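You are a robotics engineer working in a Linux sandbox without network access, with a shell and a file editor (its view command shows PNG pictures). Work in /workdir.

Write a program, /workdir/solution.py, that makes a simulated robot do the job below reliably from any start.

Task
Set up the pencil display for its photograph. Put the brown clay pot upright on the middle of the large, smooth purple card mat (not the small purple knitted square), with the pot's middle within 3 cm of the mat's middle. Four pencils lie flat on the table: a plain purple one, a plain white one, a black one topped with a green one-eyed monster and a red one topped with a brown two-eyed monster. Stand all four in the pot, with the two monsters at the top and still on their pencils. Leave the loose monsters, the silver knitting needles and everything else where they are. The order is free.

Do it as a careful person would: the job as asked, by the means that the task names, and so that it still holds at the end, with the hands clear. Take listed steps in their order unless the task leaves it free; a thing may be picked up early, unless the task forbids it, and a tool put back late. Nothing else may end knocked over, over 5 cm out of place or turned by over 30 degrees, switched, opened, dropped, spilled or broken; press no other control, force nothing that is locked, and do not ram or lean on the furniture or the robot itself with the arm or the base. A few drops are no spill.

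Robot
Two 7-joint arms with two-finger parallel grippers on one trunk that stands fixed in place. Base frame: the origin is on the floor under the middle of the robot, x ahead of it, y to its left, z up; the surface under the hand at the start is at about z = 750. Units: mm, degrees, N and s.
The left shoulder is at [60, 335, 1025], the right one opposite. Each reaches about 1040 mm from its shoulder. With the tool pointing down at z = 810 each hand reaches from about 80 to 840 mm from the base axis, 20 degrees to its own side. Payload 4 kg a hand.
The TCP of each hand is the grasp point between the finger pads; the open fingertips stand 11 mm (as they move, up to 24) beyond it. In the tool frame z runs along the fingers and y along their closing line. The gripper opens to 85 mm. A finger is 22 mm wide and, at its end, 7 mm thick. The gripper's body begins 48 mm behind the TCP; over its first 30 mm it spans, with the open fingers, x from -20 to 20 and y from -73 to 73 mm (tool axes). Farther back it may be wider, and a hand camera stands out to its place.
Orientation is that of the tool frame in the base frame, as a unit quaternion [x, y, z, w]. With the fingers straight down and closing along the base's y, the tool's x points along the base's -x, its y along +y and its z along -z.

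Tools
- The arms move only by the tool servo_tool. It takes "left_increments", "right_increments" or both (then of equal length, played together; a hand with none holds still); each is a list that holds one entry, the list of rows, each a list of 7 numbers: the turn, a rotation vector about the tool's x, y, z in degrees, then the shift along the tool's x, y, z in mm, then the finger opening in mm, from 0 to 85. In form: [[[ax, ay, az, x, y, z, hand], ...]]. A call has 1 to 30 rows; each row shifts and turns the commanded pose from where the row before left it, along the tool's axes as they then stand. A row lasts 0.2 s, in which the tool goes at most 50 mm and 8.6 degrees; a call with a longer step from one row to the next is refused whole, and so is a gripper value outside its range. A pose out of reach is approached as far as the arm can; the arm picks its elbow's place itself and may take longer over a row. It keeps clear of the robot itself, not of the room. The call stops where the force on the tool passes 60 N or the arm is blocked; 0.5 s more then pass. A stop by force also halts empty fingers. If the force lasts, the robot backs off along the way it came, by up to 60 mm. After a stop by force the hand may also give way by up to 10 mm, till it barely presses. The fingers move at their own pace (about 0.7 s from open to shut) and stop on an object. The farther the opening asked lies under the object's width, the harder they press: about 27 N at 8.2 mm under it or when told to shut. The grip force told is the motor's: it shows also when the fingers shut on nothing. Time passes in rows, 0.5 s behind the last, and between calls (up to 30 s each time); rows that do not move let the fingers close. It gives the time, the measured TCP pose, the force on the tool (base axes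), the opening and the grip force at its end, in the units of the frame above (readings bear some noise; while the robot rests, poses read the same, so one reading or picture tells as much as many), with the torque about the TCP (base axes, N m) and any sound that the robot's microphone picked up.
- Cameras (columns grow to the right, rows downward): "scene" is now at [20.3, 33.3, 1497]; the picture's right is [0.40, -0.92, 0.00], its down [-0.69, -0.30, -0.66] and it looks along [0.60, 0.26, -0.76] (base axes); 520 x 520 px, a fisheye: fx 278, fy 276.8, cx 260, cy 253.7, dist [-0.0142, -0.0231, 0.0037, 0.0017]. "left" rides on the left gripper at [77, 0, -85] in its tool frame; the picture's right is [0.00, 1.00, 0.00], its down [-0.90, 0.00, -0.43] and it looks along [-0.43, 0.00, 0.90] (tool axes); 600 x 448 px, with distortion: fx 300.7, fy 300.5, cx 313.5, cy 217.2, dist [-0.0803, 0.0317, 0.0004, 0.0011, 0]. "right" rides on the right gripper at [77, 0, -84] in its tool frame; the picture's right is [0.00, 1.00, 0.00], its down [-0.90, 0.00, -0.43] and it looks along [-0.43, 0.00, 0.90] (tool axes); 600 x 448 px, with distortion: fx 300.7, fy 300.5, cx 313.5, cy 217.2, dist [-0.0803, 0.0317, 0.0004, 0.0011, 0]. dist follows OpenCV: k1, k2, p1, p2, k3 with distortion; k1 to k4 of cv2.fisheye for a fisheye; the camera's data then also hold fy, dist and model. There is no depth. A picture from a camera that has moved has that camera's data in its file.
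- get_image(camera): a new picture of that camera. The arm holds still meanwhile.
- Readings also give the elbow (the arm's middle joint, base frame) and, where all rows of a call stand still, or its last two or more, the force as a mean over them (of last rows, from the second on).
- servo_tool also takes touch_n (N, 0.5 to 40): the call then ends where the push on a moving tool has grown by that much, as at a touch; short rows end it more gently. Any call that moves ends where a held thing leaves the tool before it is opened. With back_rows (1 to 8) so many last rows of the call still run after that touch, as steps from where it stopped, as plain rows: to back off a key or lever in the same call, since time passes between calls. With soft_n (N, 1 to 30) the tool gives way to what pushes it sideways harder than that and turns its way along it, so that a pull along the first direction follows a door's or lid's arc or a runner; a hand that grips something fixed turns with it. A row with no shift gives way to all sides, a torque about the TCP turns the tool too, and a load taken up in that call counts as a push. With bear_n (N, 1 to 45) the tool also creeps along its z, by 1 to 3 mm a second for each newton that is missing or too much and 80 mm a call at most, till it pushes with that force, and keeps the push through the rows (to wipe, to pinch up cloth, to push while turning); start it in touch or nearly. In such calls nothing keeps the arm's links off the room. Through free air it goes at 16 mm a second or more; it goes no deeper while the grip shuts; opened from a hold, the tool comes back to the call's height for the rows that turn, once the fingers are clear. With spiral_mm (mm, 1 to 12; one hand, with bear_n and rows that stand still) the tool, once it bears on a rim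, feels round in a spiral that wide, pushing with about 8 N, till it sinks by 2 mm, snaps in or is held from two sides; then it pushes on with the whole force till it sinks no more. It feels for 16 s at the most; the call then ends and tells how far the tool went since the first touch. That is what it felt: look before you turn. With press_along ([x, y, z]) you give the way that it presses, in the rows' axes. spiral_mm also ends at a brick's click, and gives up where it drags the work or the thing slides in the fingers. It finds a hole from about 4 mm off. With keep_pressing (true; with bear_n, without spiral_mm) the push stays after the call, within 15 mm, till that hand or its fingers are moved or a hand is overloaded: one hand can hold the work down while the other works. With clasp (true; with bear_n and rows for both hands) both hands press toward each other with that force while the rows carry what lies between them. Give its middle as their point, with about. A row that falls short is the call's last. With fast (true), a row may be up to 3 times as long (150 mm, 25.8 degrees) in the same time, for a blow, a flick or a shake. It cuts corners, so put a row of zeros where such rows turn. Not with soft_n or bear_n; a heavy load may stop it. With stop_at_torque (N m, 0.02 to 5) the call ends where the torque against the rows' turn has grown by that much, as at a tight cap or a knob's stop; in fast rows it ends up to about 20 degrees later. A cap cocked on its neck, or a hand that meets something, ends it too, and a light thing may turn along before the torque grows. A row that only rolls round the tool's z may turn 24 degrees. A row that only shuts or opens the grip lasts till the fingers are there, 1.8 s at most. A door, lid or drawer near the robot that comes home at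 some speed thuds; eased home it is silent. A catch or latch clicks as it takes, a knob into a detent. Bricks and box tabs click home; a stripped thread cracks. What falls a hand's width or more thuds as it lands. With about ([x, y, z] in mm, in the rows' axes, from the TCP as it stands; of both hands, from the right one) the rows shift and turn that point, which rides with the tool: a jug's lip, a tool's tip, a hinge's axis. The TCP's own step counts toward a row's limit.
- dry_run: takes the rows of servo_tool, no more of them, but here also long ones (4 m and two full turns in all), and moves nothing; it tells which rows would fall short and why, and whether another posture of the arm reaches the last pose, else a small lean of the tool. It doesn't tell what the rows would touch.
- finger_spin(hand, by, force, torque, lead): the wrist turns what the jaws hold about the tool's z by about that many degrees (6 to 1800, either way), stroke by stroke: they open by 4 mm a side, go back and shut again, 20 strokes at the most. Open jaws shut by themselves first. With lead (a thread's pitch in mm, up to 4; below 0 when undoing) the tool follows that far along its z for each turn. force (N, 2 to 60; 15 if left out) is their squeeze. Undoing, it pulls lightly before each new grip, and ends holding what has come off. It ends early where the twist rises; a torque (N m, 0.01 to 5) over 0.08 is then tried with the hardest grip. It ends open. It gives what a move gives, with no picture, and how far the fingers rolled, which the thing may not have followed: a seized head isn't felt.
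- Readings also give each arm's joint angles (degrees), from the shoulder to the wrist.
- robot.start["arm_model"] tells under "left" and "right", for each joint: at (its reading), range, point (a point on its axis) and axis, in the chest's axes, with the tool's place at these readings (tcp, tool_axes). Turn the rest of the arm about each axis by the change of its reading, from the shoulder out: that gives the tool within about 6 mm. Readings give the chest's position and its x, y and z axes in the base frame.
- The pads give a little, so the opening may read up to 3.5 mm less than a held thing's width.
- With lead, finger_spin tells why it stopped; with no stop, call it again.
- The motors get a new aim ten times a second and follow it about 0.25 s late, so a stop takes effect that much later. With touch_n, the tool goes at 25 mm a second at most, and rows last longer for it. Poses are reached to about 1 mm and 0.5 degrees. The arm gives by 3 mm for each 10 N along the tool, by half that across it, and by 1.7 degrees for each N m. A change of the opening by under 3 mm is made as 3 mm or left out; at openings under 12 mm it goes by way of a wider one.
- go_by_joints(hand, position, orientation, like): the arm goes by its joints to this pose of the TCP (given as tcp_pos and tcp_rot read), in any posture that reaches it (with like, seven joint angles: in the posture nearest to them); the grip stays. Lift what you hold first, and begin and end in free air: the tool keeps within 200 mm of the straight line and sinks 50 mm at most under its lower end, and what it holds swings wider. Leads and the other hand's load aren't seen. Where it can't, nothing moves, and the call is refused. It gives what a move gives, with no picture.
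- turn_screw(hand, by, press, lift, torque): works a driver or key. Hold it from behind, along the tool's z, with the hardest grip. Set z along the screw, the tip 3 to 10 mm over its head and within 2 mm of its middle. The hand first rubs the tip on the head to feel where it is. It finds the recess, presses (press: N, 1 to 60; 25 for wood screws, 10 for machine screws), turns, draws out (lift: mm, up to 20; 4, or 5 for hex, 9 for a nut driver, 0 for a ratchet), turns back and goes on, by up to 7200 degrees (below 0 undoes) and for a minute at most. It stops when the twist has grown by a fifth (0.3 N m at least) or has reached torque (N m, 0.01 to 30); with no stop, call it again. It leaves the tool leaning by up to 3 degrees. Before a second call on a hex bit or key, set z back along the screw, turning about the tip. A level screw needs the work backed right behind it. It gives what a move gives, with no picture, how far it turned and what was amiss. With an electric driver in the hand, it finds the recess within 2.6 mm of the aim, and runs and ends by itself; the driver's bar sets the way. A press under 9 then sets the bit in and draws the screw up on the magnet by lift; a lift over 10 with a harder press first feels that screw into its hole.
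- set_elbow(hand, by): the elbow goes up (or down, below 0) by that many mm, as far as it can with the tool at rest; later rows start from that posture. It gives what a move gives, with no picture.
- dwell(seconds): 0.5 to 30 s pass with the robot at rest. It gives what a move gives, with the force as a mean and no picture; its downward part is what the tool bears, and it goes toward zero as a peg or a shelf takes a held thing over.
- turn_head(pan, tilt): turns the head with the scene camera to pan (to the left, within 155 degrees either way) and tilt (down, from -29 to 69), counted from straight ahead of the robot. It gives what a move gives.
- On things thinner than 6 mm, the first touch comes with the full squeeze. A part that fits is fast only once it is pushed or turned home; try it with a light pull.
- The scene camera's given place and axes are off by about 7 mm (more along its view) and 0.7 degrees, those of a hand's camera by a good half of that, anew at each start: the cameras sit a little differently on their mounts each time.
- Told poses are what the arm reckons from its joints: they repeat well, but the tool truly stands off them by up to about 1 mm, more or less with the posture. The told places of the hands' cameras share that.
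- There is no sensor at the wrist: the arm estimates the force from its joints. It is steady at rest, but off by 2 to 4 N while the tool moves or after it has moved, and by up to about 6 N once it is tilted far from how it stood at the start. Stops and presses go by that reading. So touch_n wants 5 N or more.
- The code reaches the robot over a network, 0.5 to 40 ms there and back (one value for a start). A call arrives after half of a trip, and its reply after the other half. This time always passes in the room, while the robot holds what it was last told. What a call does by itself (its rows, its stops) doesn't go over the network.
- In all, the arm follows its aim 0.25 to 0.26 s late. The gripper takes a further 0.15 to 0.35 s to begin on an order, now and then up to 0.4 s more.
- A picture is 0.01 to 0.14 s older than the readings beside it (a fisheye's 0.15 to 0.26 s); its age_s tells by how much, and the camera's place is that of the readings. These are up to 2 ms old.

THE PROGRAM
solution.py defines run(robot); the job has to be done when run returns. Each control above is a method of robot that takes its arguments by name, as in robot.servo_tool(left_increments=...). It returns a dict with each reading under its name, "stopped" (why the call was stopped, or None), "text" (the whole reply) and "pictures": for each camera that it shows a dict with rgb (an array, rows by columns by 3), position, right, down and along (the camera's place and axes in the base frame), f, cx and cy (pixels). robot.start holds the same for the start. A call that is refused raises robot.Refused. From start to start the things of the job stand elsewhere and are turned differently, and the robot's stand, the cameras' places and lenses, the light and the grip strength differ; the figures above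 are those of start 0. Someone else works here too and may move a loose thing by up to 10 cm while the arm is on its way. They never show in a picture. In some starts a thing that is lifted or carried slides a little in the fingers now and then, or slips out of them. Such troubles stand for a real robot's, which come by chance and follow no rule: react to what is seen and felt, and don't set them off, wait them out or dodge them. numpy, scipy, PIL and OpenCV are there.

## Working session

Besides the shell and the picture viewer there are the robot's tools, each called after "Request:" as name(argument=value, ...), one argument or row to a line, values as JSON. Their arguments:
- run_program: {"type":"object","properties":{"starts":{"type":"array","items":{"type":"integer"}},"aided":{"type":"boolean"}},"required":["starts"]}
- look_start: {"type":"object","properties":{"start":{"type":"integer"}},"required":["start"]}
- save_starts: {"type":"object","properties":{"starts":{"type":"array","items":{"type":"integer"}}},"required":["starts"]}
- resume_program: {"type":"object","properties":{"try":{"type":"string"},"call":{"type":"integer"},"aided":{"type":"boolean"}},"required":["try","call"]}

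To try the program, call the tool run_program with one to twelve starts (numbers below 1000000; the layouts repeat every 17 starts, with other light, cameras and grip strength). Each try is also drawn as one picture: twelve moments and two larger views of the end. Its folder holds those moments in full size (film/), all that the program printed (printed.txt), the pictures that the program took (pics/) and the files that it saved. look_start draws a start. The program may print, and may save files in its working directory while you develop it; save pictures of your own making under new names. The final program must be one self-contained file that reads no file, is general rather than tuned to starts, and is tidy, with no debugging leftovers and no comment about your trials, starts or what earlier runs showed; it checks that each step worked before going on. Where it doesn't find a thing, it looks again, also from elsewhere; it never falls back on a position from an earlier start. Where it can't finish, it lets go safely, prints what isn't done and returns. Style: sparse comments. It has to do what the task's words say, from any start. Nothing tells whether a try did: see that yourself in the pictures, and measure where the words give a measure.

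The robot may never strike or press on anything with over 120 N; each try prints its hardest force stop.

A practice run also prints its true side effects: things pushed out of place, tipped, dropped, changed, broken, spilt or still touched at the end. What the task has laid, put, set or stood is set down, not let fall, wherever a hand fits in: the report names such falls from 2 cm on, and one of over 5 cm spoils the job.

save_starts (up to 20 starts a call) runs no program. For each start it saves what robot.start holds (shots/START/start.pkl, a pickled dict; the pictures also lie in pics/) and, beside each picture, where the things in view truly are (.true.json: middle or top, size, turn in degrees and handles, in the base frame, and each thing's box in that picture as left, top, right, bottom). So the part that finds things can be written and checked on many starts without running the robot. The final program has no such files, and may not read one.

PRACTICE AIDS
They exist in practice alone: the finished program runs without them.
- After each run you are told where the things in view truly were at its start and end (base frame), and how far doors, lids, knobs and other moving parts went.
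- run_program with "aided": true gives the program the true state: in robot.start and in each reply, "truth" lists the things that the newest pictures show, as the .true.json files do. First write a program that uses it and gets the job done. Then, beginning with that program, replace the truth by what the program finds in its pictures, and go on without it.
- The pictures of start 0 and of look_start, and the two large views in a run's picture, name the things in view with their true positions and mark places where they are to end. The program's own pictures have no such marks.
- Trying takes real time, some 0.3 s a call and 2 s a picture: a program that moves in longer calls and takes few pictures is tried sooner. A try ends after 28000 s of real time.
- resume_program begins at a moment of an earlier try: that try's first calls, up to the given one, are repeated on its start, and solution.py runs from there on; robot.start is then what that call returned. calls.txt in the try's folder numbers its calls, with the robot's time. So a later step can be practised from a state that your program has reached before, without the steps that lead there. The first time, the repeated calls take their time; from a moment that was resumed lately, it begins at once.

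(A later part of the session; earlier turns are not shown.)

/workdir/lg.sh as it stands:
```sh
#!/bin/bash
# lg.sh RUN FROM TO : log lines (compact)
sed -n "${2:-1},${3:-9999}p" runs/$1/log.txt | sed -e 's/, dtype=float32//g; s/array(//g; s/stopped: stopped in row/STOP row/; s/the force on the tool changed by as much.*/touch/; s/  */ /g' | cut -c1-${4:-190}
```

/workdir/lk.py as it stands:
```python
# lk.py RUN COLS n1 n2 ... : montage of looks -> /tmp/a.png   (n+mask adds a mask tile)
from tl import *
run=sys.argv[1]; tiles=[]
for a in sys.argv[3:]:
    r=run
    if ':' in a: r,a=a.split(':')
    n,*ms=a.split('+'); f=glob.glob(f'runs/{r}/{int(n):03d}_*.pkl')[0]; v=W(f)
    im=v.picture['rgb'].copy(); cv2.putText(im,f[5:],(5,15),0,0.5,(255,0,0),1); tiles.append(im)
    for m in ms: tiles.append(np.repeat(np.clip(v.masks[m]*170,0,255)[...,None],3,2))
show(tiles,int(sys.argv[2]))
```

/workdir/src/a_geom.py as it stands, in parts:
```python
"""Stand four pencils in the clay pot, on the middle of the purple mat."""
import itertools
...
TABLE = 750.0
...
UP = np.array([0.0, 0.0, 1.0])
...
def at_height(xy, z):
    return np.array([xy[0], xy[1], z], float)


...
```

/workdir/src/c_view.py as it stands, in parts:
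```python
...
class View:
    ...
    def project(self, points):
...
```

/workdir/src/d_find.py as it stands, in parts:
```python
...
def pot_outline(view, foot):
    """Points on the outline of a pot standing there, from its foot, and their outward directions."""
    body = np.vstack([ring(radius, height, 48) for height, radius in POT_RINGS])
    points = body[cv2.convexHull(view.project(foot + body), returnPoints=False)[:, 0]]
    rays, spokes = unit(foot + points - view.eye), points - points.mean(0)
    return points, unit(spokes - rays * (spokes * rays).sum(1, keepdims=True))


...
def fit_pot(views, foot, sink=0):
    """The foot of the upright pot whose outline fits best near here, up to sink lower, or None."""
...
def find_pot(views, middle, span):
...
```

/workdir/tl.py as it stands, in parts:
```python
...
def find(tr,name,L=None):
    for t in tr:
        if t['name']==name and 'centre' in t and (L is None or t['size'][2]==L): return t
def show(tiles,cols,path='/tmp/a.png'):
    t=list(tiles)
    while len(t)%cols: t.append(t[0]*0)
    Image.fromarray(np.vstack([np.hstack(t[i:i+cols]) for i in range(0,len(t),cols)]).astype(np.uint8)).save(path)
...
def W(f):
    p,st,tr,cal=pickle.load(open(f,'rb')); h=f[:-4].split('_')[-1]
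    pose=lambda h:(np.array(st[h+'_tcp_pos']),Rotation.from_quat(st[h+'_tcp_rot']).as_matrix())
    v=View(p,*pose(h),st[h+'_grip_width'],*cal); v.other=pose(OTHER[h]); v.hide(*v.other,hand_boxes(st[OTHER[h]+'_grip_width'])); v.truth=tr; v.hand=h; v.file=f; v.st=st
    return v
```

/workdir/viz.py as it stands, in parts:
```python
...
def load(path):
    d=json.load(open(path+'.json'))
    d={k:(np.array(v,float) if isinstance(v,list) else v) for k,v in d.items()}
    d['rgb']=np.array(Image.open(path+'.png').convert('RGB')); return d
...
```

View /tmp/a.png

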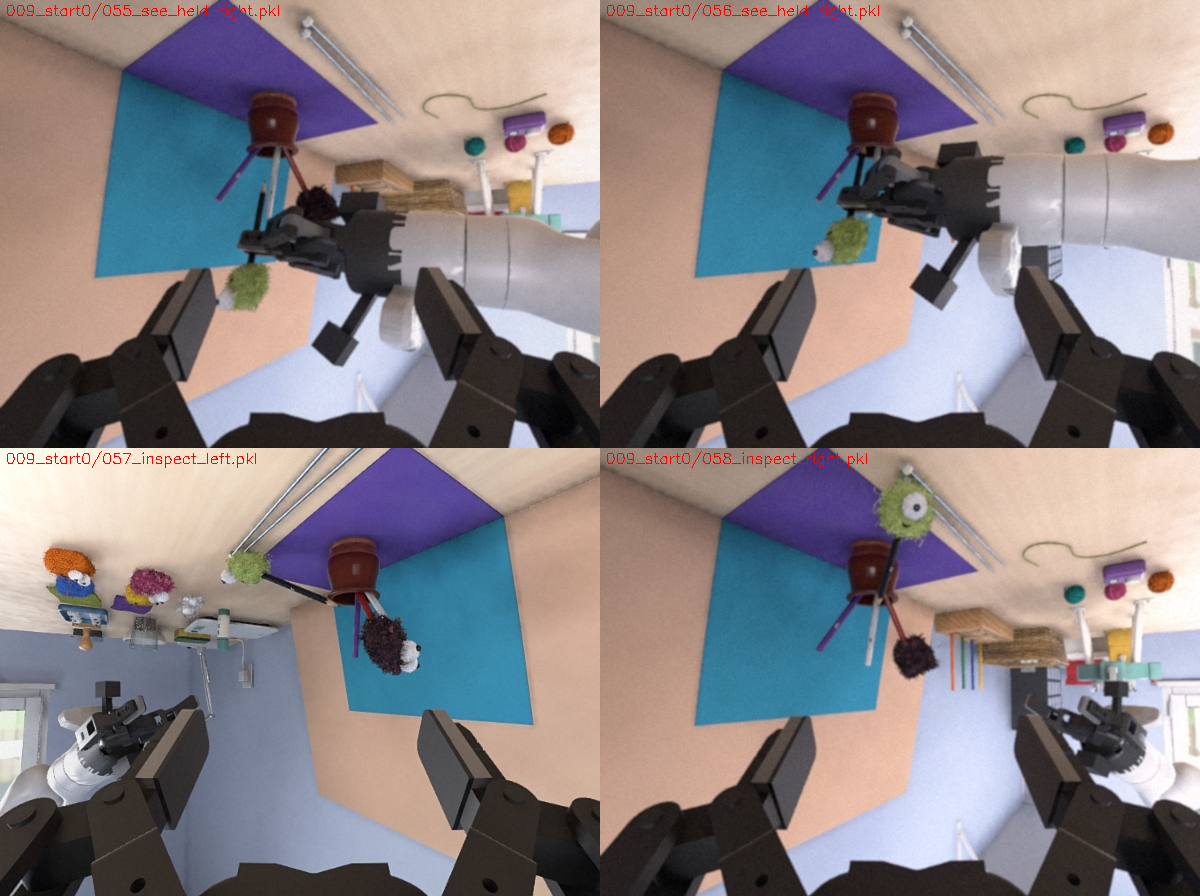

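```bash
cd /workdir && ./lg.sh 009_start2 1 9999 150| sed -e 's/purple([^ ]* black([^ ]* red([^ ]*//' | grep -v "descend\|travel\|plan cost\|carry\|reach_p\|place_pot\|overview\|STOP row 5\|touch \[" | head -70;  ./lg.sh 009_start3 1 9999 150| sed -e 's/purple([^ ]* black([^ ]* red([^ ]*//' | grep  "see_held\|TROUBLE\|standing" | head -40; python - <<'E'
from tl import *
v=W(glob.glob('runs/009_start0/001*')[0])
for t in v.truth:
    if 'monster' in t['name']: print(t['name'],t['size'])
E
```

```text
> find_mat t10 cpu1
 = mat [833.5 50.1 750. ] pot None []
 goal near other arm -34.3295563901354
 goal near other arm -34.32955639008402
 goal near other arm -34.329556390079226
 STOP row 12 (left hand): touch
 = mat [833.5 50.1 750. ] pot [835.9 50.4 750. ] []
> inspect t68 cpu3
 look 15 inspect left t81 pot(834,51,784)/0 white(440,-90,754)/90 
 look 16 inspect right t81 pot(834,51,784)/0 white(440,-90,754)/90 
 = mat [833.5 50.1 750. ] pot [842.9 58.4 750. ] []
 STOP row 12 (left hand): touch
 = mat [833.5 50.1 750. ] pot [835.9 51.7 750. ] []
> inspect t108 cpu4
 look 23 inspect left t116 pot(835,50,784)/0 white(440,-90,754)/90 
 look 24 inspect right t116 pot(835,50,784)/0 white(440,-90,754)/90 
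 = mat [833.5 50.1 750. ] pot [843.9 58.7 750. ] []
 STOP row 14 (left hand): touch
 = mat [833.5 50.1 750. ] pot [836.1 48.2 750. ] []
> inspect t152 cpu5
 look 33 inspect left t162 pot(836,50,784)/0 white(440,-90,754)/90 
 look 34 inspect right t162 pot(836,50,784)/0 white(440,-90,754)/90 
 = mat [833.5 50.1 750. ] pot [844.1 56.2 750. ] []
 STOP row 12 (left hand): touch
 = mat [833.5 50.1 750. ] pot [836.6 49.7 750. ] []
> inspect t188 cpu5
 look 41 inspect left t196 pot(836,48,784)/0 white(440,-90,754)/90 
 look 42 inspect right t196 pot(836,48,784)/0 white(440,-90,754)/90 
 = mat [833.5 50.1 750. ] pot [844.6 57.2 750. ] []
 = mat [833.5 50.1 750. ] pot [837.4 47.2 750. ] []
> inspect t233 cpu6
 look 51 inspect left t242 pot(837,48,784)/0 white(440,-90,754)/90 
 look 52 inspect right t242 pot(837,48,784)/0 white(440,-90,754)/90 
 = mat [833.5 50.1 750. ] pot [845.4 55.2 750. ] []
 = mat [833.5 50.1 750. ] pot [835.7 49.8 750. ] []
> inspect t270 cpu7
 look 60 inspect left t278 pot(835,49,784)/0 white(440,-90,754)/90 
 look 61 inspect right t278 pot(835,49,784)/0 white(440,-90,754)/90 
 = mat [833.5 50.1 750. ] pot [843.7 57.8 750. ] []
 STOP row 12 (left hand): touch
 = mat [833.5 50.1 750. ] pot [836.1 50.5 750. ] []
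> inspect t305 cpu7
 look 68 inspect left t312 pot(835,49,784)/0 white(440,-90,754)/90 
 look 69 inspect right t312 pot(835,49,784)/0 white(440,-90,754)/90 
 = mat [833.5 50.1 750. ] pot [843.6 57.5 750. ] []
 = mat [833.5 50.1 750. ] pot [835.9 49.4 750. ] []
> inspect t339 cpu8
 look 76 inspect left t347 pot(835,48,784)/0 white(440,-90,754)/90 
 look 77 inspect right t347 pot(835,48,784)/0 white(440,-90,754)/90 
 = mat [833.5 50.1 750. ] pot [843.9 56.4 750. ] []
 STOP row 12 (left hand): touch
 = mat [833.5 50.1 750. ] pot [836.5 47.6 750. ] []
> inspect t373 cpu8
 look 84 inspect left t380 pot(836,47,784)/0 white(440,-90,754)/90 
 look 85 inspect right t380 pot(836,47,784)/0 white(440,-90,754)/90 
 = mat [833.5 50.1 750. ] pot [844.5 55.1 750. ] []
 = mat [833.5 50.1 750. ] pot [835.7 50. 750. ] []
> inspect t408 cpu9
 look 93 inspect left t416 pot(835,49,784)/0 white(440,-90,754)/90 
 look 94 inspect right t416 pot(835,49,784)/0 white(440,-90,754)/90 
 = mat [833.5 50.1 750. ] pot [843.7 57.5 750. ] []
 = mat [833.5 50.1 750. ] pot [836.2 48.9 750. ] []
> inspect t442 cpu9
 look 101 inspect left t450 pot(835,48,784)/0 white(440,-90,754)/90 
 look 102 inspect right t450 pot(835,48,784)/0 white(440,-90,754)/90 
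 = mat [833.5 50.1 750. ] pot [844.2 56.9 750. ] []
 STOP row 12 (left hand): touch
 = mat [833.5 50.1 750. ] pot [836.4 49.2 750. ] []
> inspect t477 cpu10
 look 109 inspect left t485 pot(836,48,784)/0 white(440,-90,754)/90 
 look 22 see_held left t102 pot(884,-51,784)/0 white(812,-67,935)/24 
 see_held ([15. , 1.5, 4. ]), 0.02, 0.31, 0.82)
TROUBLE the white pencil is not seen in the fingers
 look 28 see_held left t156 pot(884,-51,784)/0 white(811,-67,933)/24 
 see_held ([-74., -1., 72.]), -0.07, 0.57, 0.08)
TROUBLE the white pencil is not seen in the fingers
 look 34 see_held left t211 pot(884,-51,784)/0 white(814,-74,933)/24 
 see_held ([ 0., -5., 16.]), 0.09, 0.39, 0.86)
 look 35 see_held left t212 pot(884,-51,784)/0 white(817,-57,947)/24 
 see_held ([15., 5., 24.]), 0.04, 0.34, 0.83)
TROUBLE the white pencil is not seen in the fingers
 look 41 see_held left t266 pot(884,-51,784)/0 white(807,-61,935)/24 
 see_held ([ 0.5, -5.5, 15. ]), 0.1, 0.4, 0.82)
 look 42 see_held left t272 pot(884,-51,784)/0 white(924,-18,943)/24 
 see_held ([ 0. , 4.5, -7. ]), 0.46, 0.92, 0.7)
 look 43 see_held left t275 pot(884,-51,784)/0 white(919,-19,887)/24 
 see_held ([ 0., 0., -8.]), 0.61, 1.0, 0.82)
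 standing? white ([-20., -8., 14., 14., 0.]), 0.75, [100., 100.]), [0, 0]))
 look 51 see_held right t336 pot(884,-51,784)/0 white(903,-35,822)/35 
 see_held ([ 0. , 1.5, -1. ]), 0.64, 1.0, 0.86)
 look 52 see_held right t342 pot(884,-51,784)/0 white(903,-35,822)/35 
 see_held ([-1. , -0.5, -3. ]), 0.5, 0.99, 0.68)
 look 53 see_held right t345 pot(884,-51,784)/0 white(903,-35,822)/35 
 see_held ([1.5, 0.5, 3. ]), 0.6, 0.95, 0.86)
 standing? white ([-18., -8., 5., 20., 0.]), 0.72, [97., 99.]), [0, 0]))
 standing? purple ([-13.5, 15. , 19. , -9. , 0. ]), 0.69, [ 89., 100.]), [0, 0]))
 look 60 see_held left t394 pot(884,-51,784)/0 white(892,-27,824)/32 
 see_held ([-0.5, 1. , -2. ]), 0.83, 0.99, 0.73)
 look 61 see_held left t399 pot(884,-51,784)/0 white(892,-27,824)/32 
 see_held ([ 1. , -0.5, 2. ]), 0.85, 0.97, 0.77)
 look 62 see_held left t402 pot(884,-51,784)/0 white(892,-27,824)/32 
 see_held ([-0.5, 0.5, -2. ]), 0.79, 0.95, 0.72)
 standing? white ([-21.5, -2. , 8. , 19. , 0. ]), 0.75, [100., 100.]), [0, 0]))
 standing? purple ([-12., 18., 19., -8., 0.]), 0.71, [94., 99.]), [0, 0]))
 standing? red ([ -7. , 21.5, 9. , -21. , -4. ]), -0.22, [0., 7.]), [0., 0.]))
 standing? red ([ 13., 15., -8., -18., 0.]), -0.23, [-1., 3., 3.]), [0., 0., 0.]))
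 standing? red ([ -8. , 13.5, -10. , -10. , 0. ]), -0.23, [0., 3., 0., 5.]), [0., 0., 0., 0.]))
TROUBLE the red pencil is no longer where it was
TROUBLE the red pencil is no longer where it was
TROUBLE the red pencil is no longer where it was
one-eyed monster topper [43.0, 49.0, 51.0]
two-eyed monster topper [47.0, 42.0, 56.0]
three-eyed monster topper [45.0, 42.0, 48.0]
```

```bash
cd /workdir && cat > t_p2.py <<'E'
from tl import *
tiles=[]
for run,a,b in [x.split(':') for x in sys.argv[1:]]:
    vs=[W(glob.glob(f'runs/{run}/{int(n):03d}_*')[0]) for n in(a,b)]
    tp=at_height(find(vs[0].truth+vs[1].truth,'clay pot')['centre'],TABLE); g=find_pot(vs,tp,100); print(run,a,g is not None and g-tp,fit_pot.last)
    for v in vs:
        h=fit_pot([v],tp); print('  ',v.hand,h is not None and h-tp,fit_pot.last,pickle.load(open(v.file,'rb'))[3])
        c=v.project(tp+33*UP).astype(int); K=3
        for im in(v.picture['rgb'],np.repeat(np.clip((v.masks['pot']+.6)*255,0,255)[...,None],3,2).astype(np.uint8)):
            im=cv2.resize(cv2.getRectSubPix(im,(100,100),(float(c[0]),float(c[1]))),None,fx=K,fy=K,interpolation=cv2.INTER_NEAREST)
            for foot,col in((tp,(0,255,0)),(g,(255,255,0))):
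                if foot is not None:
                    for p in v.project(foot+pot_outline(v,foot)[0]): cv2.circle(im,tuple(((p-c+50)*K).round().astype(int)),1,col,-1)
            tiles.append(im)
show(tiles,4)
E
python t_p2.py 009_start2:15:16 009_start2:136:137 009_start1:46:47 009_start0:15:16
```

```text
009_start2 15 [8. 8. 0.] (0.44, 0.83)
   left [2.5 1.5 0. ] (0.79, 0.85) (array([-1.2, -1.8,  3.5]), array([-0.1, -0. ], dtype=float32))
   right [10.   9.5  0. ] (0.62, 0.93) (array([ 0.8, -3.2, -7.5]), array([-0., -0.], dtype=float32))
009_start2 136 False (0.07, 0.33)
   left [2. 1. 0.] (0.63, 0.8) (array([-1.2, -1.8,  3.5]), array([-0.1, -0. ], dtype=float32))
   right [10.   9.5  0. ] (0.55, 0.88) (array([ 0.8, -3.2, -7.5]), array([-0., -0.], dtype=float32))
009_start1 46 [ 5.5 -7.   0. ] (0.36, 0.68)
   left [ 6.5 -8.   0. ] (0.58, 0.8) (array([2.8, 3. , 3.5]), array([ 0., -0.], dtype=float32))
   right [-1.5  0.   0. ] (0.64, 0.77) (array([ 1.5,  8.2, -0.2]), array([-0.,  0.], dtype=float32))
009_start0 15 [ 1. -4.  0.] (0.65, 0.86)
   left [ 3.5 -6.5  0. ] (0.76, 0.87) (array([-3.5,  0. , -0.5]), array([-0.,  0.], dtype=float32))
   right [ 0.5 -2.5  0. ] (0.72, 0.84) (array([ 2. , -0.8, -5.5]), array([0. , 0.1], dtype=float32))
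```

View /tmp/a.png

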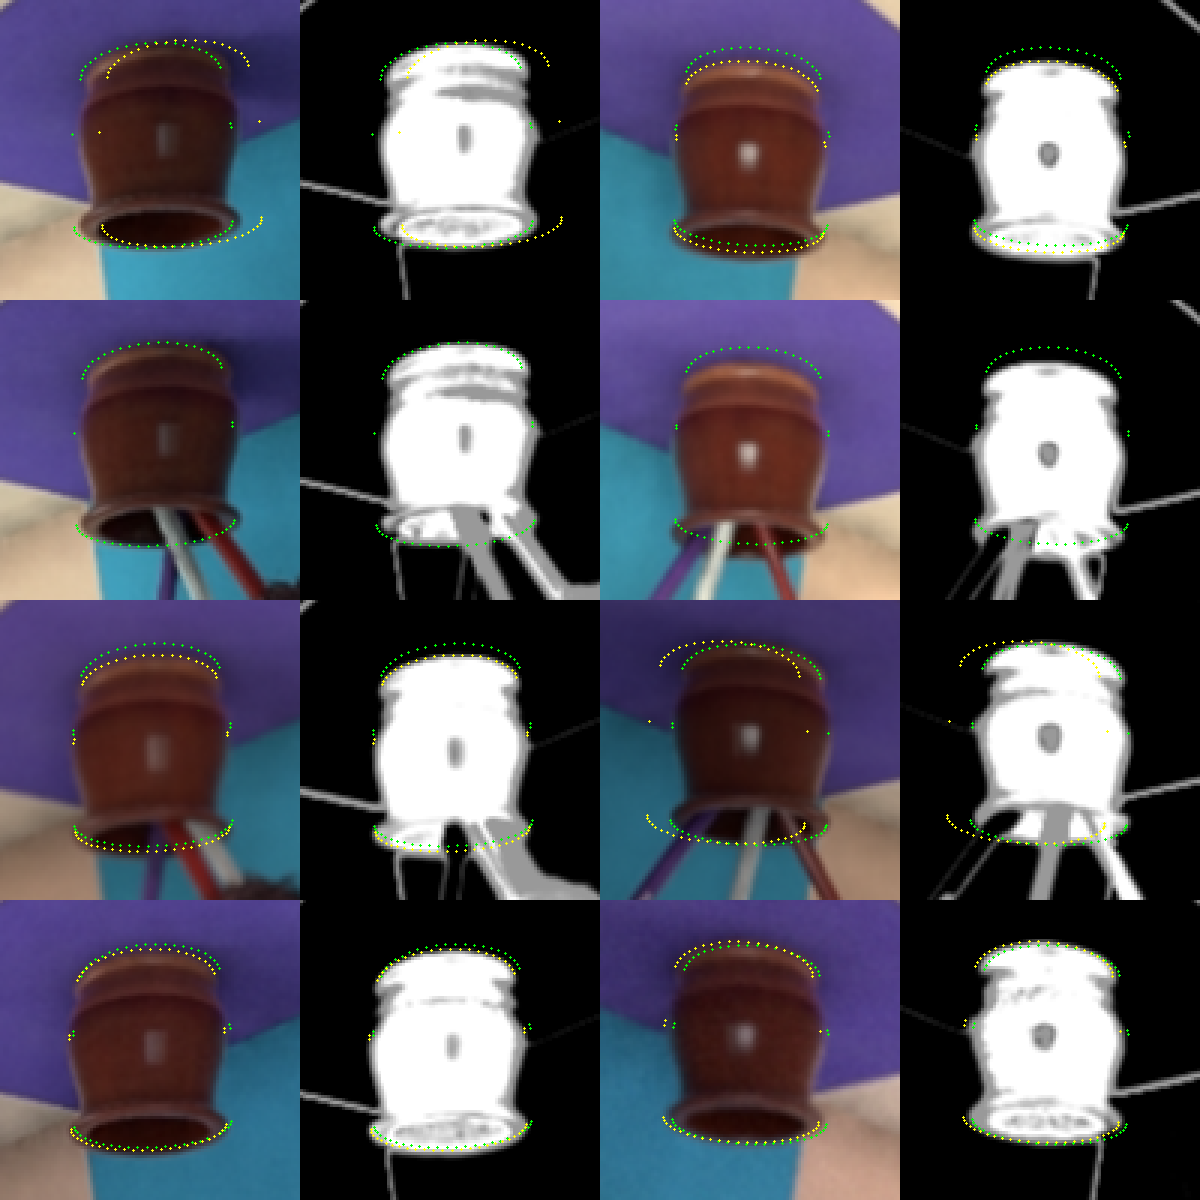

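```bash
cd /workdir && python lk.py 009_start3 2 22+white 42+white
```

```text
(no output)
```

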